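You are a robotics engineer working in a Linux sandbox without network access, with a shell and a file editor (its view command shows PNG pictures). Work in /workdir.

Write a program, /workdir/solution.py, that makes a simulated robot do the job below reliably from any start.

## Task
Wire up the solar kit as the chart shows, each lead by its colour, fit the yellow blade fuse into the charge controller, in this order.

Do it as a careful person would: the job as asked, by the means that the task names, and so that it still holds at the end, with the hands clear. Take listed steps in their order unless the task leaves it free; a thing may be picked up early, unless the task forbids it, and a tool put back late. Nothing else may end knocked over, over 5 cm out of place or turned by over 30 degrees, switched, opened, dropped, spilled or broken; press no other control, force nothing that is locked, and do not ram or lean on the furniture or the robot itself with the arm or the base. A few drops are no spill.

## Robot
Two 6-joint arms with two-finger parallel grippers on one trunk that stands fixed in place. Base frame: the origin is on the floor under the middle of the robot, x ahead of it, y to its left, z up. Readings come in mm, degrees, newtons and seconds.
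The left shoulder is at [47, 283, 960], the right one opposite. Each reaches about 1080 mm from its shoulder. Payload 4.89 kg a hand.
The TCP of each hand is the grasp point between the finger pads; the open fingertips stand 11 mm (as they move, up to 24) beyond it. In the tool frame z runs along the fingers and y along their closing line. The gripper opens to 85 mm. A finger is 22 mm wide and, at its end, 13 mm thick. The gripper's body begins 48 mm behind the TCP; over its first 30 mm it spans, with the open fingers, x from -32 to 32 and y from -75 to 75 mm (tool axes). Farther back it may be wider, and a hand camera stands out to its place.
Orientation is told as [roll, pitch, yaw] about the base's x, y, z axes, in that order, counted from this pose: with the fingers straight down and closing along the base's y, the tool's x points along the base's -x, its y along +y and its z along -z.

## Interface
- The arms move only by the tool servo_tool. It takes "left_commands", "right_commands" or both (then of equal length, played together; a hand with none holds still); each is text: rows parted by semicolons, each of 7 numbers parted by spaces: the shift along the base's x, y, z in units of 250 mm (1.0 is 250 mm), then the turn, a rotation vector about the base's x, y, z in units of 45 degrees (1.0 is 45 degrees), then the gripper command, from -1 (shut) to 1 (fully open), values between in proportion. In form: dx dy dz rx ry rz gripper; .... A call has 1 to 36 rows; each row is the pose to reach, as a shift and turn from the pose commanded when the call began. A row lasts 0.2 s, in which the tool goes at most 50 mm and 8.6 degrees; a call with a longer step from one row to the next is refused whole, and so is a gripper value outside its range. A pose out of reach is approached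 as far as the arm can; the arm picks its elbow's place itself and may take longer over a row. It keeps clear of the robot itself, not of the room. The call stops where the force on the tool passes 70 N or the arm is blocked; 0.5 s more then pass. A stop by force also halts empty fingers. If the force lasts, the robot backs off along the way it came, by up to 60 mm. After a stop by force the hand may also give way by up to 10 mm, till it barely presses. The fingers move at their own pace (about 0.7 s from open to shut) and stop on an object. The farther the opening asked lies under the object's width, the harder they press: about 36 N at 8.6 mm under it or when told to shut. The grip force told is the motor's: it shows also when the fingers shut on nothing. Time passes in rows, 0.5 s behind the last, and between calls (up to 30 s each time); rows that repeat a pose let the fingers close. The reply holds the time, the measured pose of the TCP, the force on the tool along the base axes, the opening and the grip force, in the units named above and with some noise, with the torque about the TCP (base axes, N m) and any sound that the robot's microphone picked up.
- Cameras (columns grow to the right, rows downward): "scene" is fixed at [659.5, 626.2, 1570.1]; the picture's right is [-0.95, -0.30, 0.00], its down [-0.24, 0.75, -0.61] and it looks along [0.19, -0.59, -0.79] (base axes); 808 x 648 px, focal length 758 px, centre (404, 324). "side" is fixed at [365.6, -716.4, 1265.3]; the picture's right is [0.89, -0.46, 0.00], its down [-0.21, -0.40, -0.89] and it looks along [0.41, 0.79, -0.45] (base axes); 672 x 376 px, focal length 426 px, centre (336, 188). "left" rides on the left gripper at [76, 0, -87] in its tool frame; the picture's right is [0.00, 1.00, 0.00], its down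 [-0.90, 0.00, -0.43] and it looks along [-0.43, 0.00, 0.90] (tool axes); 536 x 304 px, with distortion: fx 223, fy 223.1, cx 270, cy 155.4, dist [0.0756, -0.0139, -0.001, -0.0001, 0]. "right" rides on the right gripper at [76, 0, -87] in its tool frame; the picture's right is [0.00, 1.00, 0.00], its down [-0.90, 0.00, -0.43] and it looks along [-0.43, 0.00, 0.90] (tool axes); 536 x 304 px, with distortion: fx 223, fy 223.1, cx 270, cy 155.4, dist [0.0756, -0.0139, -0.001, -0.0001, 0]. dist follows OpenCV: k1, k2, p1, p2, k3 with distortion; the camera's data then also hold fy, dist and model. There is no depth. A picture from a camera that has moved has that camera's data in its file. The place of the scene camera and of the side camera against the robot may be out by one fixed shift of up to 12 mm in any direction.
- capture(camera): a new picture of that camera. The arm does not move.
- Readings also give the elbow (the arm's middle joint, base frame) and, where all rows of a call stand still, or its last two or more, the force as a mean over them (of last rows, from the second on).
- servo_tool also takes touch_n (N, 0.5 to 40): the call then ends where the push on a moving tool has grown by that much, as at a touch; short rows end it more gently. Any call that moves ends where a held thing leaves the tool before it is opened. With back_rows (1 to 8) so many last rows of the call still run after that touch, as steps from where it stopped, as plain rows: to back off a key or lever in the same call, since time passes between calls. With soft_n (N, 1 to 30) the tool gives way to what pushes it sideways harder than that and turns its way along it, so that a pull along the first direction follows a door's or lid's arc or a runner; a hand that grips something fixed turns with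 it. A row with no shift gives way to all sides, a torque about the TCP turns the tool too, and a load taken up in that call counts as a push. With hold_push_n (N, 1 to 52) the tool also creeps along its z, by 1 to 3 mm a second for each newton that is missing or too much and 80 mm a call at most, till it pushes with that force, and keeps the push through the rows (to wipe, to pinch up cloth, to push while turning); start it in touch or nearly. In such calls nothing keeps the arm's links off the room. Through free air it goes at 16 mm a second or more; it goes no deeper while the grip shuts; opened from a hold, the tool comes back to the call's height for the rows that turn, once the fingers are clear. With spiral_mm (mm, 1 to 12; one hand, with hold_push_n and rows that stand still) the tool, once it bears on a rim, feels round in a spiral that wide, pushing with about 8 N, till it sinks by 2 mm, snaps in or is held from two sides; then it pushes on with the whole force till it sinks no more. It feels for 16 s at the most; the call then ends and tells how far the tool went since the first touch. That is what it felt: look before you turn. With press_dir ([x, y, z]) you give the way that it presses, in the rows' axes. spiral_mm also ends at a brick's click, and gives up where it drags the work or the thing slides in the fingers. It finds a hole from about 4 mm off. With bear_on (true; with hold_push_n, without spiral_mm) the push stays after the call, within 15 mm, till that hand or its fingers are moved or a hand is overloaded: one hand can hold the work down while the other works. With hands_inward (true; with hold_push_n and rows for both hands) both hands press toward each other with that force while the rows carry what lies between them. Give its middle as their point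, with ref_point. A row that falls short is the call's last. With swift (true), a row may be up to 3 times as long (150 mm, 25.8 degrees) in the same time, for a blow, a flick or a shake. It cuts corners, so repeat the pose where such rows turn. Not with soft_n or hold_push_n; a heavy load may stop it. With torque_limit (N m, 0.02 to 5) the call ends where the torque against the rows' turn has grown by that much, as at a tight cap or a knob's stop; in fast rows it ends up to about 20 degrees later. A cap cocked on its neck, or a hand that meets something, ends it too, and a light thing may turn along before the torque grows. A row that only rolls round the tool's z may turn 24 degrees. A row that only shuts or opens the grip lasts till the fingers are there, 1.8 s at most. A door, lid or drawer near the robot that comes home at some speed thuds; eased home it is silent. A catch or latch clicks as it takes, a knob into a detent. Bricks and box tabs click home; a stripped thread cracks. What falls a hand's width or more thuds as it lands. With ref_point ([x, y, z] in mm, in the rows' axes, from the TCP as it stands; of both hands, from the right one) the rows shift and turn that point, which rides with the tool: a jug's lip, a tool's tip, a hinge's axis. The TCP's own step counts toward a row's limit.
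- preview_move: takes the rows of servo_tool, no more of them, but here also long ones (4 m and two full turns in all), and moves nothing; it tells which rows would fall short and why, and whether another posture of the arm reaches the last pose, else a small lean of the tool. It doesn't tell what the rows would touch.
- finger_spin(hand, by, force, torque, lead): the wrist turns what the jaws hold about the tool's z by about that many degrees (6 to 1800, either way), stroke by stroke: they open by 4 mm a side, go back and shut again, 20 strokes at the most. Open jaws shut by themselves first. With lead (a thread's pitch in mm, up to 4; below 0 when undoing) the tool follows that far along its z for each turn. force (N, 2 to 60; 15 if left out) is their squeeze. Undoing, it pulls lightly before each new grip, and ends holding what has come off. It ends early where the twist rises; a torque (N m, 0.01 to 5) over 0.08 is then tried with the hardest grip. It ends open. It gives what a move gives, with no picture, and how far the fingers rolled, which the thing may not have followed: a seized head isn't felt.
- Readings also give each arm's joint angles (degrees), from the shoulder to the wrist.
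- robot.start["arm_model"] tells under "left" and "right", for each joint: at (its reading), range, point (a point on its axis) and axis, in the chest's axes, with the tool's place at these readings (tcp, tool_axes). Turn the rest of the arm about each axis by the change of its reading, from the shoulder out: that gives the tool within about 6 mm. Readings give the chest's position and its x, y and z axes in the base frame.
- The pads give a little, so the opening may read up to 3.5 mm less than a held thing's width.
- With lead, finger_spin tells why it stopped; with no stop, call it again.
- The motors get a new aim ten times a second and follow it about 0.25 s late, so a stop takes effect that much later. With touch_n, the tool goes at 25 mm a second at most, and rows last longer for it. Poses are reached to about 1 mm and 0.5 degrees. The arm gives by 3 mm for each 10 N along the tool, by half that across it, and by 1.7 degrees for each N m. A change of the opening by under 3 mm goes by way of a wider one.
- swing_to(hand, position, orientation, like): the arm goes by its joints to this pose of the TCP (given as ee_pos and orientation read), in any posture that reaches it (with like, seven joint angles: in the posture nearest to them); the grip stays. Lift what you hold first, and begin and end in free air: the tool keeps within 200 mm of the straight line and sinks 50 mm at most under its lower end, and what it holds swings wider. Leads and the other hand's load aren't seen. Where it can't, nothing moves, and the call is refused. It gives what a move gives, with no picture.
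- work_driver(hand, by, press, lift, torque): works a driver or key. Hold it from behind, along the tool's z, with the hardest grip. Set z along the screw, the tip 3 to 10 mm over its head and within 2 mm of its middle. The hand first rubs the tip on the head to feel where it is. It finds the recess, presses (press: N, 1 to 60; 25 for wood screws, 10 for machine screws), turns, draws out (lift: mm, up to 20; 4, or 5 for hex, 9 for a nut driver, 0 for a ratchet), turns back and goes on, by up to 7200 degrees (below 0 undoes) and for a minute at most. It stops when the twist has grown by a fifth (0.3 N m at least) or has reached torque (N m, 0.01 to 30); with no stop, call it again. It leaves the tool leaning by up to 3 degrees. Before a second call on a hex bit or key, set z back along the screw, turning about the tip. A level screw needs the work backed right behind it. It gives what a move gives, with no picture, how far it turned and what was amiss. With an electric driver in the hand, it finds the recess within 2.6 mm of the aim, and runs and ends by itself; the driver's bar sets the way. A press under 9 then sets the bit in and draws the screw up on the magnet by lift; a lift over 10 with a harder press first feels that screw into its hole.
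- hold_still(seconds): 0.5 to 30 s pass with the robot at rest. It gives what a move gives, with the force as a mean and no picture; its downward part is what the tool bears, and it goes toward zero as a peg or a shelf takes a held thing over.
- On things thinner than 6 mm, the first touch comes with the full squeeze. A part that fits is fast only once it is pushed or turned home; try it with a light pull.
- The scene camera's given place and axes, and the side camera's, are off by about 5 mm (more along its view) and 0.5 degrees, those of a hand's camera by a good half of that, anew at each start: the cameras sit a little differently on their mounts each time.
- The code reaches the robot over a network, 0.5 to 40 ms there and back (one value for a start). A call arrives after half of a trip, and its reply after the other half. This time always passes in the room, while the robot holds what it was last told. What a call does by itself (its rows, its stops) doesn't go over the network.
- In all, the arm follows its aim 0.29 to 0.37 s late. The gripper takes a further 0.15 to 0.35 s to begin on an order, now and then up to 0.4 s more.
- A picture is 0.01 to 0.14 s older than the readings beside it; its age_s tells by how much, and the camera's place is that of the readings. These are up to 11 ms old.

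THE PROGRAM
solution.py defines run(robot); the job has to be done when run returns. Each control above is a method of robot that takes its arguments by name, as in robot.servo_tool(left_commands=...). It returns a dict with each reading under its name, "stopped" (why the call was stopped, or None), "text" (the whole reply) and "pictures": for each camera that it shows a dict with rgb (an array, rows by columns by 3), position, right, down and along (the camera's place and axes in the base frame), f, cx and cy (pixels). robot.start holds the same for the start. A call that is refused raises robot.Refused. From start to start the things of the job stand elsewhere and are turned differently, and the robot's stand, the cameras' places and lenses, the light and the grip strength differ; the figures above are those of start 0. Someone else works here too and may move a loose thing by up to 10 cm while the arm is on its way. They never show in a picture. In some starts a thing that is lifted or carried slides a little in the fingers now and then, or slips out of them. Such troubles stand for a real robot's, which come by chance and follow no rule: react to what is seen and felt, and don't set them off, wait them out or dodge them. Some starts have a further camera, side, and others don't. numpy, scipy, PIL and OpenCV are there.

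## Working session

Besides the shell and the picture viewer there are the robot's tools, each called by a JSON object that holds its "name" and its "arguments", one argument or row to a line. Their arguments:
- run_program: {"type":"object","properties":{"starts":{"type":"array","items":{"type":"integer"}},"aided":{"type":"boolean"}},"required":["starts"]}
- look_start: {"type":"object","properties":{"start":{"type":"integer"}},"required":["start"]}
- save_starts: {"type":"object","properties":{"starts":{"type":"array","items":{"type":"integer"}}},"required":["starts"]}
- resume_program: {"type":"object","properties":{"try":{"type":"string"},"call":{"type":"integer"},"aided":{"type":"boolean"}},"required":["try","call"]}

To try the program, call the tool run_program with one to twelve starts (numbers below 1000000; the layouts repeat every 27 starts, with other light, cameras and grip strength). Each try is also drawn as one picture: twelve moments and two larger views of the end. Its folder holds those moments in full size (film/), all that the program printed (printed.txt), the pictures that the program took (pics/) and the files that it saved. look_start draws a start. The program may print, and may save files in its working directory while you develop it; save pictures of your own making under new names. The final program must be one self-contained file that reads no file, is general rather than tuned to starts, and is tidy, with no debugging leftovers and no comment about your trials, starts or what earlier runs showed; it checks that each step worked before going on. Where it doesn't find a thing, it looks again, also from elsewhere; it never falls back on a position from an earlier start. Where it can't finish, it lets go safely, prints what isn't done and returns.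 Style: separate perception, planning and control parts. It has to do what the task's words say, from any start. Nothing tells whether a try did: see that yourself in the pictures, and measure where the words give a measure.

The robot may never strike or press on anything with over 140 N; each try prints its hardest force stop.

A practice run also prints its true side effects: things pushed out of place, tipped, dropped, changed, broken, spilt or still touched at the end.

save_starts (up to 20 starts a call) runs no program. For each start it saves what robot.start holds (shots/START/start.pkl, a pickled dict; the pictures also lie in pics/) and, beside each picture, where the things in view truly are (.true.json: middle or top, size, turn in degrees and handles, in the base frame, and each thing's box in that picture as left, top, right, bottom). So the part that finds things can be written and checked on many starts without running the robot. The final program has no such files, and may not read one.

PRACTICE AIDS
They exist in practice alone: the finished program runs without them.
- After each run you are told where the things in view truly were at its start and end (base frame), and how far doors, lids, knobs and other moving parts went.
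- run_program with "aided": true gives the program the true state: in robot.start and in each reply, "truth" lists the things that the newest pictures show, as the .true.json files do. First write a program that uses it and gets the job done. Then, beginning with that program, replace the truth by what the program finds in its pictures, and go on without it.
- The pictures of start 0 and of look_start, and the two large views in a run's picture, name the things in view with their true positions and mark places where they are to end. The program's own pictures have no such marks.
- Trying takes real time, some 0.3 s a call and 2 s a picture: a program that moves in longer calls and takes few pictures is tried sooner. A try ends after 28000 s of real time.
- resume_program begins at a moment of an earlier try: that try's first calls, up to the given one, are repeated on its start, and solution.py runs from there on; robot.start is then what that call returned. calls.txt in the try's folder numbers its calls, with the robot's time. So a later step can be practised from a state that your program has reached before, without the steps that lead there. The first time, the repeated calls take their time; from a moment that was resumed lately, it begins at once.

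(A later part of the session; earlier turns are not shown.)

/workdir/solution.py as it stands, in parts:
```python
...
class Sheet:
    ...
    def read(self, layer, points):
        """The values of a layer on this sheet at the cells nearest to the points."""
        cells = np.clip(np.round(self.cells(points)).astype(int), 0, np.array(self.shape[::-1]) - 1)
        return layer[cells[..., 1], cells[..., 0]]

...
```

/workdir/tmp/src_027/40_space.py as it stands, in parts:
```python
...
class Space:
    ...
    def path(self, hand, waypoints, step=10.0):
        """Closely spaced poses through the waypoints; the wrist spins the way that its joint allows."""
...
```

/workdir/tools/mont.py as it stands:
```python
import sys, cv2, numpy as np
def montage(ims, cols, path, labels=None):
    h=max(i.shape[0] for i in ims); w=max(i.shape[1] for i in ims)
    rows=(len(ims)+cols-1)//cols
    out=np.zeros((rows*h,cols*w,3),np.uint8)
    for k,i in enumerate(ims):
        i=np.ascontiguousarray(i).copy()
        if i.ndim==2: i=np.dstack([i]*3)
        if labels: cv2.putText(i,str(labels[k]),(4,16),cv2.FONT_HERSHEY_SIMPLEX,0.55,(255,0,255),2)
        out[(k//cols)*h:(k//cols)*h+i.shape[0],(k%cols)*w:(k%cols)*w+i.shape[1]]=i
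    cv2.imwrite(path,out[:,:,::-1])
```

```bash
cd /workdir && cat src/32_find_kit.py; cat tools/build.py
```

```text
# --- The fixed parts ------------------------------------------------------------------

def find_holder(view):
    """Rough place of the fuse holder, the one solid black block on a white top; None if unseen."""
    around = cv2.dilate(view.bright, disc(31))
    dark = cv2.morphologyEx((view.bright < around - 1.0).astype(np.uint8), cv2.MORPH_OPEN, disc(5))
    pale = (view.layers["grey"] > 0.3) & (view.bright > around - 0.6)
    count, labels, stats, middles = cv2.connectedComponentsWithStats(dark)
    best, best_share = None, 0.75
    for label in range(1, count):
        ray = view.ray(middles[label])
        reach = (BENCH_HEIGHT + HOLDER_TOP[2] - 8 - view.pose.p[2]) / min(ray[2], -0.01)
        if reach > 600:
            continue
        area = stats[label, cv2.CC_STAT_AREA] * (reach / view.camera.focal[0]) ** 2
        blob = (labels == label).astype(np.uint8)
        ring = cv2.dilate(blob, disc(13)) > cv2.dilate(blob, disc(7))
        if 350 < area < 2200 and pale[ring].mean() > best_share:
            best, best_share = view.pose.p + reach * ray, pale[ring].mean()
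    return best


def face_sheet(frame, centre, size, pitch):
    return Sheet(centre, frame.R[:, 1], UP, size, pitch)


def hole_contrast(view, sheet):
    """At each cell, how much darker a socket-sized disc is than the dimmest part of its rim."""
    image = view.sample(np.where(view.fingers, np.nan, view.bright), sheet.points, np.nan)
    blind = cv2.dilate(np.isnan(image).astype(np.uint8), disc(11 / sheet.pitch)) > 0
    image = np.nan_to_num(image)
    reach = int(5.0 / sheet.pitch)
    x, y = np.meshgrid(*[np.arange(-reach, reach + 1) * sheet.pitch] * 2)
    radius, angle = np.hypot(x, y), np.arctan2(y, x)

    def mean_over(weights):
        return cv2.filter2D(image, -1, (weights / weights.sum()).astype(np.float32))

    core = mean_over(ramp(radius, 3.2, 2.2))
    rim = np.exp(-((radius - 4.0) / 0.6) ** 2)
    dimmest = np.min([mean_over(rim * np.maximum(np.cos(angle - a), 0) ** 2)
                      for a in np.radians(np.arange(0, 360, 45))], axis=0)
    return np.where(blind, 0, mean_over(rim) - core), np.where(blind, 0, dimmest - core)


def find_hole(view, frame, guess, slack):
    """The pixel of the socket within slack (sideways, up) of the guess; None if there is none."""
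    sheet = face_sheet(frame, guess, (2 * slack[0] + 12, 2 * slack[1] + 12), 0.25)
    contrast, roundness = hole_contrast(view, sheet)
    inner = (slice(24, -24), slice(24, -24))
    row, column = np.add(np.unravel_index(np.argmax(roundness[inner]), roundness[inner].shape), 24)
    if roundness[row, column] < 0.07:
        return None
    window = contrast[row - 8:row + 9, column - 8:column + 9]
    weight = np.maximum(window - 0.7 * window.max(), 0)
    offset = np.array(ndimage.center_of_mass(weight))[::-1] - 8
    return view.project(sheet.at(vec(column, row) + offset))


def port_mouths(frame):
    return frame.to_world([(0.0, offset, SOCKET_HEIGHT) for offset in PORT_OFFSETS])


def find_ports(view, guess):
    """The pixels of the controller's row of four evenly spaced sockets; None if they are unseen."""
    sheet = face_sheet(guess, guess.to_world((0, 0, SOCKET_HEIGHT)), (300, 130), 0.5)
    roundness = hole_contrast(view, sheet)[1]
    peaks = np.argwhere((roundness == cv2.dilate(roundness, disc(15))) & (roundness > 0.12))
    strength = roundness[tuple(peaks.T)]
    cells = peaks[:, ::-1].astype(float)
    best, best_strength = None, 0.0
    for left, right in itertools.permutations(cells, 2):
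        span = (left - right) * sheet.pitch
        if 115 < span[0] < 195 and abs(span[1]) < 25:
            gaps = np.linalg.norm(np.linspace(left, right, 4)[:, None] - cells, axis=2) * sheet.pitch
            members = gaps.argmin(axis=1)
            if gaps.min(axis=1).max() < 3.0 and strength[members].min() > best_strength:
                best, best_strength = cells[members], strength[members].min()
    if best is None:
        return None
    pixels = [find_hole(view, guess, mouth, (2, 2)) for mouth in sheet.at(best)]
    return None if any(pixel is None for pixel in pixels) else np.array(pixels)


def find_controller(view, guess):
    """The controller's frame from one view of its sockets; None if they are unseen."""
    pixels = find_ports(view, guess)
    if pixels is None:
        return None
    fit = least_squares(lambda v: (view.project(port_mouths(level_pose(v[:3], v[3]))) - pixels).ravel(),
                        np.r_[guess.p, guess.heading])
    return level_pose(fit.x[:3], fit.x[3])


def calibrate(views, frame):
    """Fit the controller's frame and the cameras' mounts to the sockets as seen from many sides.

    Returns the frame; None unless most views of each camera agree with the fit.
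    """
    cameras = list({id(view.camera): view.camera for view in views}.values())
    sightings = [(view, find_ports(view, frame)) for view in views]
    sightings = [(view, pixels) for view, pixels in sightings if pixels is not None]

    def apply(values):
        for camera, error in zip(cameras, values[4:].reshape(-1, 6)):
            camera.mount = Pose(error[:3], from_rotvec(error[3:]))
        return level_pose(values[:3], values[3])

    def misses(values):
        mouths = port_mouths(apply(values))
        return np.array([view.project(mouths) - pixels for view, pixels in sightings])

    def residuals(values):
        return np.r_[misses(values).ravel() / 0.2, (values[4:].reshape(-1, 6) / (3, 3, 3, 0.3, 0.3, 0.3)).ravel()]

    start = np.r_[frame.p, frame.heading, np.zeros(6 * len(cameras))]
    rough = least_squares(residuals, start, loss="soft_l1", f_scale=2.0)
    fit = least_squares(residuals, rough.x, loss="cauchy", f_scale=3.0)
    agreeing = Counter(id(view.camera) for (view, _), miss in zip(sightings, misses(fit.x)) if np.abs(miss).max() < 1)
    trace("calibration", list(agreeing.values()), fit.x[4:])  #DEV
    return apply(fit.x) if len(agreeing) == len(HANDS) and min(agreeing.values()) >= 4 else None


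def find_devices(views, frame):
    """Rough places of the devices' sockets, from the colours of their feet in the row; None if one is unseen."""
    sheet = face_sheet(frame, frame.to_world((0, 0, 12)), (2 * LEAD_LENGTH + 120, 14), 2.0)
    offsets = (np.arange(sheet.shape[1]) - sheet.middle[0]) * sheet.pitch
    weights = [view.sample(~view.fingers, sheet.points)
               * np.maximum(unit(sheet.points - view.pose.p) @ frame.R[:, 0], 0) ** 4 for view in views]
    taken, places = [(0.0, DEVICE_BOXES["controller"][0][1][1])], {}
    for device, layer in (("battery", "green"), ("fan", "blue"), ("panel", "black"), ("lamp", "grey")):
        total = sum(view.sample(view.layers[layer], sheet.points) * weight for view, weight in zip(views, weights))
        share = total.mean(axis=0) / np.maximum(sum(weights).mean(axis=0), 1e-3)
        half = DEVICE_BOXES[device][0][1][1]
        cells = 2 * int(half / sheet.pitch) + 1
        score = np.convolve(share, np.r_[np.full(8, -1 / 32), np.full(cells, 1 / cells), np.full(8, -1 / 32)], "same")
        for middle, other_half in taken:
            score[np.abs(offsets - middle) < half + other_half] = 0
        if score.max() < 0.2:
            return None
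        taken.append((offsets[score.argmax()], half))
        places[device] = frame.to_world((0, taken[-1][0], SOCKET_HEIGHT))
    return places


def locate_socket(views, frame, guess):
    """The socket's mouth from views of it; None unless two of them agree."""
    found = [(view, find_hole(view, frame, guess, (22, 5))) for view in views]
    found = [(view, pixel) for view, pixel in found if pixel is not None]
    for size in range(len(found), 1, -1):
        for group in itertools.combinations(found, size):
            fit = least_squares(
                lambda p, group=group: np.r_[np.ravel([view.project(p) - pixel for view, pixel in group]) / 0.4,
                                             frame.to_local(p)[0] / 1.5], guess)
            if np.abs(fit.fun).max() < 3.0:
                return fit.x
    return None


def find_table_front(views, frame):
    """x of the table's near edge in frame: where the bare table ends, or else where sight of it does."""
    sheet = Sheet(frame.to_world((-300, 0, 0)), frame.R[:, 0], frame.R[:, 1], (400, 900), 2.0)
    bare = sum(view.sample(view.bare, sheet.points).sum(axis=0) for view in views)
    seen = sum(view.sample(~view.fingers, sheet.points).sum(axis=0) for view in views)
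    columns = np.flatnonzero((seen > 30) & (bare > 0.5 * seen))
    return frame.to_local(sheet.points[0, columns[0]])[0] if len(columns) else None


def read_chart(view, frame):
    """The lead colour that the chart gives each port; None if its four bars are not all in sight."""
    lean = unit(frame.R[:, 0] * 0.55 + UP * 0.83)
    sheet = Sheet(frame.to_world((260, 0, 110)), -frame.R[:, 1], lean, (700, 260), 1.5)
    paper = view.sample(view.layers["grey"] * (view.light > -0.5), sheet.points) > 0.4
    bars = {}
    for colour in ("red", "yellow", "blue"):
        mask = (view.sample(view.layers[colour], sheet.points) > 0.3).astype(np.uint8)
        count, labels = cv2.connectedComponents(mask)
        for label in range(1, count):
            blob = (labels == label).astype(np.uint8)
            cells = np.argwhere(blob)[:, ::-1]
            ring = cv2.dilate(blob, disc(15)) > cv2.dilate(blob, disc(9))
            length = np.ptp(cells[:, 1])
            if length * sheet.pitch > 35 and len(cells) < 14 * length and paper[ring].mean() > 0.55:
                if length > bars.get(colour, (0,))[0]:
                    ends = [cells[np.abs(cells[:, 1] - row) <= 2].mean(axis=0)
                            for row in (cells[:, 1].min(), cells[:, 1].max())]
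                    bars[colour] = (length, np.array(ends))
    if len(bars) < 3:
        return None
    order = sorted(bars, key=lambda colour: bars[colour][1][:, 0].mean())
    ends = np.array([bars[colour][1] for colour in order])
    gaps = np.diff(ends[:, :, 0].mean(axis=1))
    if gaps.max() > 1.55 * gaps.min():
        order.insert(1 + int(gaps.argmax()), "white")
        return dict(zip(PORTS, order))
    # The white bar hardly shows on the paper, so look for the black dots at its ends.
    bright = view.sample(view.bright, sheet.points)
    dots = cv2.morphologyEx(bright, cv2.MORPH_BLACKHAT, disc(17))
    dots = cv2.dilate(cv2.erode(dots, disc(5)) * (view.sample(view.fingers, sheet.points, 1.0) < 0.1), disc(17))
    marks = [ndimage.map_coordinates(dots, (2 * ends[outer] - ends[1]).T[::-1], order=1).min() for outer in (0, 2)]
    if max(marks) < 0.3 or max(marks) < 2 * min(marks):
        return None
    order.insert(3 * int(np.argmax(marks)), "white")
    return dict(zip(PORTS, order))

"""build.py [final | dev | exp/file.py]"""
import glob, sys, re
mode = sys.argv[1] if len(sys.argv) > 1 else 'dev'
text = ''.join(open(f).read() for f in sorted(glob.glob('/workdir/src/*.py')))
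if mode == 'final':
    text = ''.join(l for l in text.splitlines(True) if '#DEV' not in l)
else:
    if mode != 'dev': text += '\n\n' + open(mode).read()
    text += open('/workdir/tools/dev.py').read()
compile(text, 'solution.py', 'exec')
open('/workdir/solution.py', 'w').write(text)
print(len(text.splitlines()), 'lines')
```

```bash
cd /workdir && python3 tools/build.py final && awk 'length>120{print FILENAME": "FNR": "length}' solution.py; cat > tmp/unused.py <<'E'
import ast,re,builtins,symtable
s=open('/workdir/solution.py').read(); t=ast.parse(s)
names=set()
for n in ast.walk(t):
    if isinstance(n,(ast.FunctionDef,ast.ClassDef)): names.add(n.name)
    elif isinstance(n,ast.Name) and isinstance(n.ctx,ast.Store): names.add(n.id)
    elif isinstance(n,ast.Attribute) and isinstance(n.ctx,ast.Store): names.add(n.attr)
    elif isinstance(n,ast.alias): names.add(n.asname or n.name)
    elif isinstance(n,ast.arg): names.add(n.arg)
loads={n.id for n in ast.walk(t) if isinstance(n,ast.Name) and isinstance(n.ctx,ast.Load)}|{n.attr for n in ast.walk(t) if isinstance(n,ast.Attribute) and isinstance(n.ctx,ast.Load)}
print('never loaded:',sorted(names-loads))
top=symtable.symtable(s,'s','exec'); g={x.get_name() for x in top.get_symbols() if x.is_assigned() or x.is_imported() or x.is_namespace()}|set(dir(builtins))
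def walk(tb):
    for x in tb.get_symbols():
        if x.is_global() and x.get_name() not in g: print('undefined',tb.get_name(),x.get_name())
    for c in tb.get_children(): walk(c)
walk(top)
for f in ast.walk(t):
    if isinstance(f,ast.FunctionDef):
        st={n.id for n in ast.walk(f) if isinstance(n,ast.Name) and isinstance(n.ctx,ast.Store)}|{a.arg for a in f.args.args}
        ld={n.id for n in ast.walk(f) if isinstance(n,ast.Name) and isinstance(n.ctx,ast.Load)}
        u=st-ld-{'_','self'}
        if u: print(f.name,u)
E
python3 tmp/unused.py; grep -n -i "truth\|trace\|DEV\b\|start [0-9]\|trial\|open(" solution.py; grep -n "#" solution.py | grep -v "# ===\|# ---" | cut -c1-150
```

```text
2456 lines
never loaded: ['_', '__init__', '__matmul__', '__post_init__', 'run']
22:# Geometry
125:PORTS = ("battery", "panel", "fan", "lamp")      # as labelled on chart and controller, left to right
126:PORT_OFFSETS = (75.0, 25.0, -25.0, -75.0)        # of the controller's sockets, from its middle
128:BENCH_HEIGHT = 740.0                             # only aims the first looks; it is then measured
132:HANGING_LENGTH = 620.0                           # from one plug's middle to the other's tip
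133:STIFF_END = 45.0                                 # a seated plug's lead leaves the socket straight for so far
135:# Boxes (low corner, high corner). The origin is on the table under the middle of the device's
136:# front; x runs into the device. The first box of each is its case.
146:BACKDROP_BOX = ((165, -700, 0), (450, 700, 280))  # the chart stands somewhere in here
149:PLUG_WIDTH = 14.0       # a plug's origin is the middle of its body; x points to its tip
152:FUSE_WIDTH = 29.0       # the fuse's origin is the middle of its body; x points along its blades
159:CLEAR_SIGHT = unit(vec(-0.28, 0.0, 0.96))        # tool axes: from the camera past the fingertips
177:# The coloured parts of each kind of thing, its body first. A "lead" is a finger's width of cable.
203:    sockets: dict = field(default_factory=dict)   # (device, port) -> middle of the socket's mouth
204:    seated: dict = field(default_factory=dict)    # (device, port) -> colour of the plug in it
205:    table_front: float = -300.0                   # x of the table's near edge in frame
268:# Perception
643:    # The white bar hardly shows on the paper, so look for the black dots at its ends.
664:    trust: float = 1.0      # grows as the view is nearer, steeper and less obstructed
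896:    seen = body * patch.weight      # leaves out the cases behind a plug that may have their colour
1027:# Planning
1101:    TRAVEL_HEIGHT = 50.0     # over the table: above the loose things and the leads
1104:    # (share of the way, height, tilt) of the hand that lays a hanging lead down
1219:    spin: float      # the hand's heading less the thing's: a multiple of 90
1220:    skew: float      # further spin, which the closing fingers pass on to the thing
1223:    along: float     # how far ahead of the thing's middle the fingertips are, in the hand's heading
1224:    spare: float     # opening beyond the thing's width
1225:    rise: float      # the fingertips' height over the surface
1370:    DETOUR = 13.0          # the cost of setting a thing down and taking it anew
1371:    TUG = 24.0             # the cost of drawing a plug out by its lead
1372:    WRAP = 20.0            # the cost of taking a thing over a wired lead, round which its own lead may wrap
1373:    RETRY = 14.0           # the cost of a grasp like one that has failed
1375:    LAID_SPAN = (350.0, 480.0)     # between the plugs of a lead that is laid down straight
1379:        self.failed = []       # the grasps that led to a setback
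1654:        self.plugs = plugs      # port -> where the plugs of its loose lead lie
1693:# Control
1707:        self.heard_pop = False      # as of a plug that leaves its socket; kept till the sockets are checked
1841:    SNAG = 6.0      # the pull that stops a hand which moves a lead
1845:        self.grasp = None      # of the thing now in a hand
1846:        self.held = None       # its pose in the tool frame
1880:        # A grip wider than a plug, but not across its corners, may hold another lead too: only a second choice.
1911:            # A wired lead rides on the plug's tail: draw more lead through beneath it, and tip it off.
2035:# The job
2041:    # (heading, tilt, roll) of the looks at the controller's sockets
2131:    SOCKET_LOOKS = ((190, 0, 25), (190, 30, 25), (190, -30, 25), (230, 0, 0))      # (distance, heading, tilt)
2246:    TRIES = 8          # steps for each plug, and for the fuse
2247:    ROUNDS = 4         # of wiring and checking
```

{"name": "run_program", "arguments": {
  "starts": [3000,3001,3002,3003,3004,3005]
}}

```text
start 3000: the program ran to its end; ended at 1104 s after 311 calls; force stops 0; side effects: none; picture: runs/028_start3000/film.png
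truly, at the start (base frame, mm): yellow kit lead middle [625.0, -379.0, 743.0]; yellow barrel plug middle [660.0, -221.0, 747.0], turned 68.0 degrees; yellow barrel plug middle [702.0, -236.0, 747.0], turned 51.0 degrees; red kit lead middle [723.0, -352.0, 743.0]; red barrel plug middle [786.0, -203.0, 747.0], turned 65.0 degrees; red barrel plug middle [824.0, -226.0, 747.0], turned 23.0 degrees; white kit lead middle [758.0, 162.0, 743.0]; white barrel plug middle [646.0, 46.0, 747.0], turned 58.0 degrees; white barrel plug middle [681.0, 20.0, 747.0], turned 54.0 degrees; blue kit lead middle [667.0, 66.0, 744.0]; blue barrel plug middle [715.0, -86.0, 747.0], turned 118.0 degrees; blue barrel plug middle [755.0, -68.0, 747.0], turned 111.0 degrees; yellow blade fuse middle [619.0, -22.0, 744.0], turned -94.0 degrees; charge controller middle [941.0, -50.0, 779.0], turned -90.0 degrees; fuse rest middle [834.0, -74.0, 748.0], turned -68.0 degrees
truly, at the end (base frame, mm): yellow kit lead middle [766.0, 153.0, 753.0]; yellow barrel plug middle [866.0, -25.0, 775.0], turned -17.0 degrees; yellow barrel plug middle [866.0, 335.0, 775.0], turned -134.0 degrees; red kit lead middle [709.0, 90.0, 753.0]; red barrel plug middle [866.0, 165.0, 775.0], turned 89.0 degrees; red barrel plug middle [866.0, 25.0, 775.0], turned -7.0 degrees; white kit lead middle [709.0, -206.0, 758.0]; white barrel plug middle [866.0, -125.0, 775.0], turned 90.0 degrees; white barrel plug middle [866.0, -270.0, 775.0], turned 98.0 degrees; blue kit lead middle [741.0, -256.0, 761.0]; blue barrel plug middle [866.0, -75.0, 775.0], turned -142.0 degrees; blue barrel plug middle [866.0, -425.0, 775.0], turned 89.0 degrees; yellow blade fuse middle [925.0, -51.0, 823.0], turned 90.0 degrees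; charge controller middle [941.0, -50.0, 779.0], turned -90.0 degrees
Done: the kit is wired and the fuse is fitted.

start 3001: the program ran to its end; ended at 1121 s after 301 calls; force stops 0; side effects: none; picture: runs/028_start3001/film.png
truly, at the start (base frame, mm): yellow kit lead middle [610.0, -372.0, 743.0]; yellow barrel plug middle [659.0, -218.0, 747.0], turned 13.0 degrees; yellow barrel plug middle [699.0, -237.0, 747.0], turned 9.0 degrees; red kit lead middle [843.0, -405.0, 743.0]; red barrel plug middle [825.0, -244.0, 747.0], turned 116.0 degrees; red barrel plug middle [869.0, -245.0, 747.0], turned 65.0 degrees; white kit lead middle [777.0, 276.0, 743.0]; white barrel plug middle [751.0, 116.0, 747.0], turned 95.0 degrees; white barrel plug middle [795.0, 115.0, 747.0], turned 75.0 degrees; blue kit lead middle [762.0, 131.0, 743.0]; blue barrel plug middle [826.0, -4.0, 747.0], turned 113.0 degrees; blue barrel plug middle [868.0, 9.0, 747.0], turned 117.0 degrees; yellow blade fuse middle [809.0, -137.0, 744.0], turned 155.0 degrees; charge controller middle [941.0, -50.0, 779.0], turned -90.0 degrees; fuse rest middle [738.0, -58.0, 748.0], turned -98.0 degrees
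truly, at the end (base frame, mm): yellow kit lead middle [765.0, 153.0, 754.0]; yellow barrel plug middle [866.0, -25.0, 775.0], turned 71.0 degrees; yellow barrel plug middle [866.0, 335.0, 775.0], turned -124.0 degrees; red kit lead middle [709.0, 106.0, 753.0]; red barrel plug middle [866.0, 165.0, 775.0], turned 90.0 degrees; red barrel plug middle [866.0, 25.0, 775.0], turned 113.0 degrees; white kit lead middle [709.0, -188.0, 756.0]; white barrel plug middle [866.0, -125.0, 775.0], turned 37.0 degrees; white barrel plug middle [866.0, -270.0, 775.0], turned -162.0 degrees; blue kit lead middle [761.0, -281.0, 752.0]; blue barrel plug middle [866.0, -75.0, 775.0], turned -101.0 degrees; blue barrel plug middle [866.0, -425.0, 775.0], turned 57.0 degrees; yellow blade fuse middle [925.0, -50.0, 823.0], turned 90.0 degrees; charge controller middle [941.0, -50.0, 779.0], turned -90.0 degrees
Done: the kit is wired and the fuse is fitted.

start 3002: the program ran to its end; ended at 1029 s after 298 calls; force stops 0; side effects: none; picture: runs/028_start3002/film.png
truly, at the start (base frame, mm): yellow kit lead middle [724.0, -325.0, 744.0]; yellow barrel plug middle [640.0, -185.0, 747.0], turned -60.0 degrees; yellow barrel plug middle [683.0, -169.0, 747.0], turned -66.0 degrees; red kit lead middle [731.0, -271.0, 744.0]; red barrel plug middle [795.0, -122.0, 747.0], turned 20.0 degrees; red barrel plug middle [833.0, -145.0, 747.0], turned 0.0 degrees; white kit lead middle [615.0, 179.0, 743.0]; white barrel plug middle [638.0, 18.0, 747.0], turned 116.0 degrees; white barrel plug middle [680.0, 30.0, 747.0], turned 103.0 degrees; blue kit lead middle [790.0, 364.0, 743.0]; blue barrel plug middle [790.0, 215.0, 747.0], turned 75.0 degrees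; blue barrel plug middle [832.0, 205.0, 747.0], turned 78.0 degrees; yellow blade fuse middle [802.0, 100.0, 744.0], turned 35.0 degrees; charge controller middle [941.0, 0.0, 779.0], turned -90.0 degrees; fuse rest middle [755.0, 7.0, 748.0], turned -100.0 degrees
truly, at the end (base frame, mm): yellow kit lead middle [766.0, 203.0, 753.0]; yellow barrel plug middle [866.0, 25.0, 775.0], turned 31.0 degrees; yellow barrel plug middle [866.0, 385.0, 775.0], turned -124.0 degrees; red kit lead middle [718.0, 102.0, 755.0]; red barrel plug middle [866.0, 214.0, 775.0], turned 90.0 degrees; red barrel plug middle [865.0, 74.0, 776.0], turned -163.0 degrees; white kit lead middle [741.0, -141.0, 764.0]; white barrel plug middle [866.0, -220.0, 775.0], turned -80.0 degrees; white barrel plug middle [866.0, -75.0, 775.0], turned -1.0 degrees; blue kit lead middle [755.0, -211.0, 751.0]; blue barrel plug middle [866.0, -25.0, 775.0], turned 121.0 degrees; blue barrel plug middle [866.0, -375.0, 775.0], turned 91.0 degrees; yellow blade fuse middle [925.0, 0.0, 823.0], turned 90.0 degrees; charge controller middle [941.0, 0.0, 779.0], turned -90.0 degrees
Setback: the fingers shut to 0.0 mm on the red plug
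Done: the kit is wired and the fuse is fitted.

start 3003: the program ran to its end; ended at 1082 s after 298 calls; force stops 0; side effects: none; picture: runs/028_start3003/film.png
truly, at the start (base frame, mm): yellow kit lead middle [667.0, -231.0, 744.0]; yellow barrel plug middle [642.0, -69.0, 747.0], turned 55.0 degrees; yellow barrel plug middle [686.0, -71.0, 747.0], turned -110.0 degrees; red kit lead middle [760.0, -262.0, 744.0]; red barrel plug middle [816.0, -121.0, 747.0], turned 98.0 degrees; red barrel plug middle [864.0, -124.0, 747.0], turned 53.0 degrees; white kit lead middle [608.0, 286.0, 742.0]; white barrel plug middle [665.0, 134.0, 747.0], turned 164.0 degrees; white barrel plug middle [703.0, 155.0, 747.0], turned 175.0 degrees; blue kit lead middle [823.0, 195.0, 743.0]; blue barrel plug middle [794.0, 36.0, 747.0], turned 97.0 degrees; blue barrel plug middle [838.0, 34.0, 747.0], turned 86.0 degrees; yellow blade fuse middle [815.0, 149.0, 746.0], turned -139.0 degrees; charge controller middle [941.0, 0.0, 779.0], turned -90.0 degrees; fuse rest middle [681.0, 8.0, 748.0], turned -107.0 degrees
truly, at the end (base frame, mm): yellow kit lead middle [740.0, 207.0, 757.0]; yellow barrel plug middle [865.0, 25.0, 774.0], turned -3.0 degrees; yellow barrel plug middle [866.0, 385.0, 775.0], turned 90.0 degrees; red kit lead middle [719.0, 140.0, 768.0]; red barrel plug middle [866.0, 215.0, 775.0], turned 87.0 degrees; red barrel plug middle [866.0, 75.0, 775.0], turned 67.0 degrees; white kit lead middle [711.0, -142.0, 762.0]; white barrel plug middle [865.0, -75.0, 775.0], turned -91.0 degrees; white barrel plug middle [866.0, -220.0, 775.0], turned -89.0 degrees; blue kit lead middle [753.0, -197.0, 752.0]; blue barrel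 plug middle [864.0, -25.0, 774.0], turned 179.0 degrees; blue barrel plug middle [865.0, -375.0, 775.0], turned 10.0 degrees; yellow blade fuse middle [925.0, -1.0, 823.0], turned 90.0 degrees; charge controller middle [941.0, 0.0, 779.0], turned -90.0 degrees
Done: the kit is wired and the fuse is fitted.

start 3004: the program ran to its end; ended at 1093 s after 293 calls; force stops 0; side effects: none; picture: runs/028_start3004/film.png
truly, at the start (base frame, mm): yellow kit lead middle [565.0, -379.0, 734.0]; yellow barrel plug middle [612.0, -225.0, 747.0], turned -50.0 degrees; yellow barrel plug middle [651.0, -244.0, 747.0], turned -18.0 degrees; red kit lead middle [706.0, -401.0, 743.0]; red barrel plug middle [771.0, -252.0, 747.0], turned 86.0 degrees; red barrel plug middle [809.0, -275.0, 747.0], turned 35.0 degrees; white kit lead middle [616.0, 192.0, 743.0]; white barrel plug middle [629.0, 30.0, 747.0], turned 110.0 degrees; white barrel plug middle [672.0, 40.0, 747.0], turned 97.0 degrees; blue kit lead middle [775.0, 237.0, 743.0]; blue barrel plug middle [761.0, 75.0, 747.0], turned 110.0 degrees; blue barrel plug middle [805.0, 77.0, 747.0], turned 89.0 degrees; yellow blade fuse middle [713.0, -68.0, 744.0], turned 85.0 degrees; charge controller middle [941.0, -100.0, 779.0], turned -90.0 degrees
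truly, at the end (base frame, mm): yellow kit lead middle [739.0, 102.0, 755.0]; yellow barrel plug middle [866.0, -75.0, 775.0], turned 47.0 degrees; yellow barrel plug middle [866.0, 285.0, 775.0], turned 1.0 degrees; red kit lead middle [712.0, 65.0, 769.0]; red barrel plug middle [866.0, 115.0, 775.0], turned -122.0 degrees; red barrel plug middle [866.0, -25.0, 775.0], turned 69.0 degrees; white kit lead middle [712.0, -246.0, 757.0]; white barrel plug middle [866.0, -320.0, 775.0], turned 79.0 degrees; white barrel plug middle [866.0, -175.0, 775.0], turned 64.0 degrees; blue kit lead middle [751.0, -297.0, 752.0]; blue barrel plug middle [866.0, -125.0, 775.0], turned 166.0 degrees; blue barrel plug middle [866.0, -475.0, 775.0], turned -108.0 degrees; yellow blade fuse middle [925.0, -100.0, 823.0], turned 90.0 degrees; charge controller middle [941.0, -100.0, 779.0], turned -90.0 degrees
Done: the kit is wired and the fuse is fitted.

start 3005: the program ran to its end; ended at 1217 s after 343 calls; force stops 0; side effects: none; picture: runs/028_start3005/film.png
truly, at the start (base frame, mm): yellow kit lead middle [727.0, -319.0, 743.0]; yellow barrel plug middle [666.0, -169.0, 747.0], turned 105.0 degrees; yellow barrel plug middle [708.0, -158.0, 747.0], turned 90.0 degrees; red kit lead middle [869.0, -214.0, 776.0]; red barrel plug middle [804.0, -88.0, 747.0], turned 176.0 degrees; red barrel plug middle [841.0, -64.0, 747.0], turned 125.0 degrees; white kit lead middle [573.0, 298.0, 737.0]; white barrel plug middle [623.0, 143.0, 747.0], turned -137.0 degrees; white barrel plug middle [662.0, 163.0, 747.0], turned -164.0 degrees; blue kit lead middle [700.0, 259.0, 743.0]; blue barrel plug middle [768.0, 111.0, 747.0], turned 139.0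 degrees; blue barrel plug middle [805.0, 135.0, 747.0], turned 119.0 degrees; yellow blade fuse middle [625.0, 25.0, 744.0], turned 70.0 degrees; charge controller middle [941.0, 0.0, 779.0], turned -90.0 degrees; fuse rest middle [720.0, 6.0, 748.0], turned -109.0 degrees
truly, at the end (base frame, mm): yellow kit lead middle [751.0, 201.0, 753.0]; yellow barrel plug middle [866.0, 25.0, 775.0], turned -1.0 degrees; yellow barrel plug middle [866.0, 385.0, 775.0], turned -174.0 degrees; red kit lead middle [776.0, 192.0, 754.0]; red barrel plug middle [866.0, 75.0, 775.0], turned 165.0 degrees; red barrel plug middle [866.0, 215.0, 775.0], turned 90.0 degrees; white kit lead middle [774.0, -107.0, 756.0]; white barrel plug middle [866.0, -75.0, 775.0], turned 16.0 degrees; white barrel plug middle [866.0, -220.0, 775.0], turned 91.0 degrees; blue kit lead middle [762.0, -195.0, 751.0]; blue barrel plug middle [866.0, -25.0, 774.0], turned -177.0 degrees; blue barrel plug middle [865.0, -375.0, 775.0], turned 172.0 degrees; yellow blade fuse middle [925.0, 0.0, 823.0], turned 90.0 degrees; charge controller middle [941.0, 0.0, 779.0], turned -90.0 degrees
Setback: the fuse would not go into its holder
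Setback: the fingers shut to 0.0 mm on the yellow fuse
Done: the kit is wired and the fuse is fitted.
```

```bash
cd /workdir; cp solution.py tmp/final_028.py; ls runs/028_start3003 runs/028_start3003/film; ls runs/028_start3003/pics | tail -30 | tr '\n' ' '; ls runs/028_start3005/pics | tail -50 | tr '\n' ' '; tail -5 runs/028_start3005/calls.txt | cut -c1-300
```

```text
runs/028_start3003:
calls.txt
film
film.png
pics
printed.txt
solution.py

runs/028_start3003/film:
00_0s.png
01_36s.png
02_65s.png
03_93s.png
04_146s.png
05_203s.png
06_314s.png
07_399s.png
08_542s.png
09_701s.png
10_869s.png
11_1082s.png
265_right.json 265_right.png 267_left.json 267_left.png 269_left.json 269_left.png 287_left.json 287_left.png 289_left.json 289_left.png 309_left.json 309_left.png 311_right.json 311_right.png 313_right.json 313_right.png 315_right.json 315_right.png 318_left.json 318_left.png 320_left.json 320_left.png 323_left.json 323_left.png 325_left.json 325_left.png 327_left.json 327_left.png 340_left.json 340_left.png 240_left.json 240_left.png 242_left.json 242_left.png 259_left.json 259_left.png 260_right.json 260_right.png 262_left.json 262_left.png 263_right.json 263_right.png 266_left.json 266_left.png 268_left.json 268_left.png 287_left.json 287_left.png 290_left.json 290_left.png 306_left.json 306_left.png 308_right.json 308_right.png 310_right.json 310_right.png 313_right.json 313_right.png 316_left.json 316_left.png 318_left.json 318_left.png 320_left.json 320_left.png 322_right.json 322_right.png 324_right.json 324_right.png 357_left.json 357_left.png 359_left.json 359_left.png 367_left.json 367_left.png 369_left.json 369_left.png 372_right.json 372_right.png 386_right.json 386_right.png 339 1209.0 s servo_tool
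340 1211.0 s servo_tool
341 1211.0 s capture
342 1212.4 s servo_tool
343 1217.0 s servo_tool
```

View /workdir/runs/028_start3003/film.png

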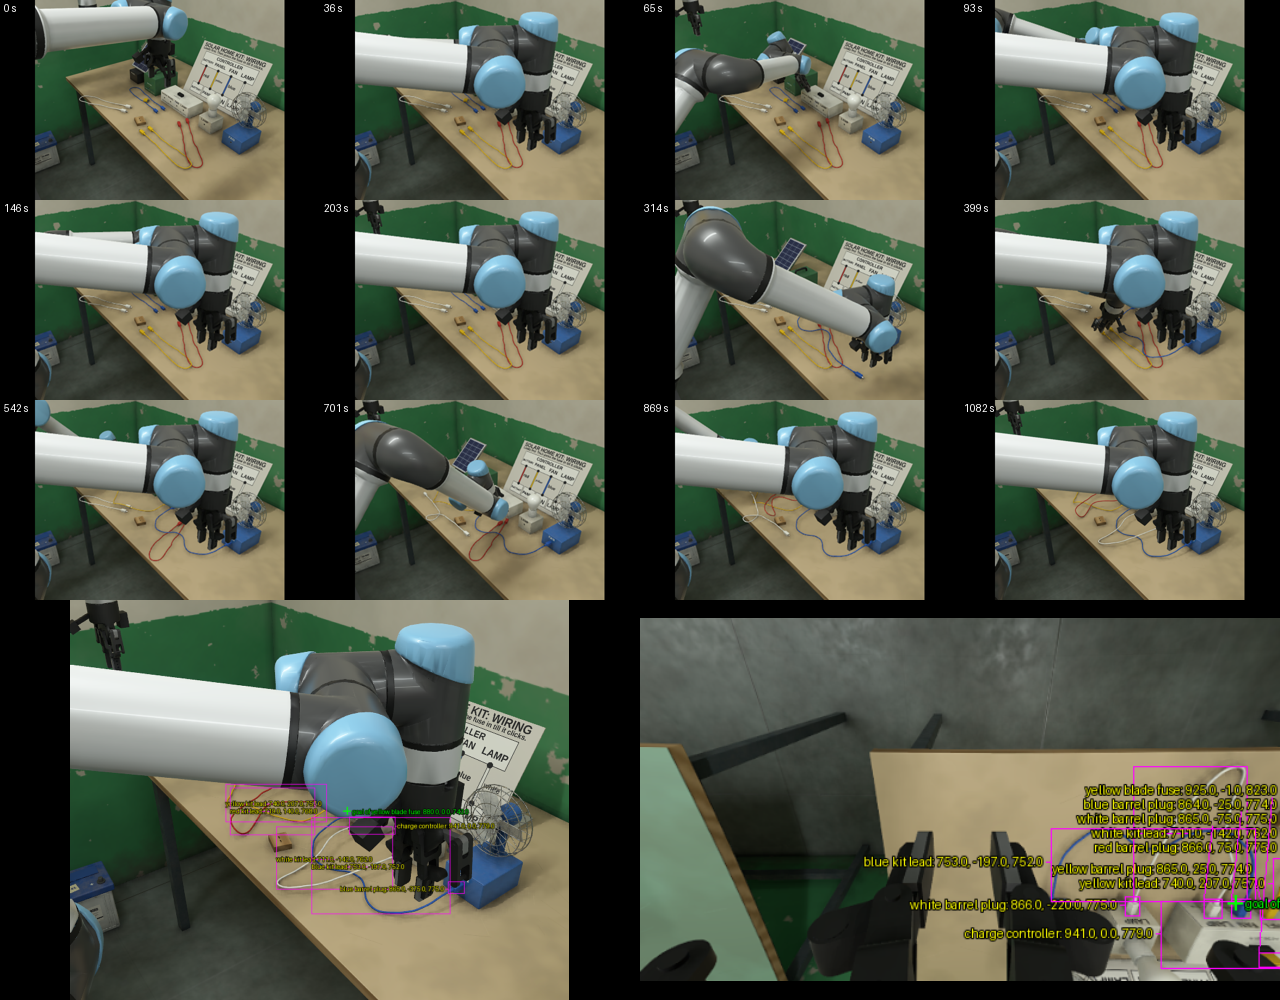

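```bash
cd /workdir && cat > tmp/p.py <<'E'
"""p.py RUN/n,n ... : pictures of a run by number"""
import cv2,sys,glob
sys.path.insert(0,'/workdir/tools')
from mont import montage
o=dict(x.split('=') for x in sys.argv[1:] if '=' in x); s=float(o.get('s',1)); ims=[];lab=[]
for a in sys.argv[1:]:
    if '=' in a: continue
    r,I=a.split('/')
    for i in I.split(','):
        im=cv2.imread(glob.glob(f'/workdir/runs/{r}/pics/{int(i):03d}_*.png')[0])[::-1,::-1,::-1]
        ims.append(cv2.resize(im,None,fx=s,fy=s,interpolation=cv2.INTER_CUBIC)); lab.append(r[-4:]+'/'+i)
montage(ims,int(o.get('c',3)),'/workdir/tmp/a.png',lab)
E
python3 tmp/p.py 028_start3003/315,325,340 028_start3005/322,324,357,359,367,369,372,386 c=3
```

```text
(no output)
```

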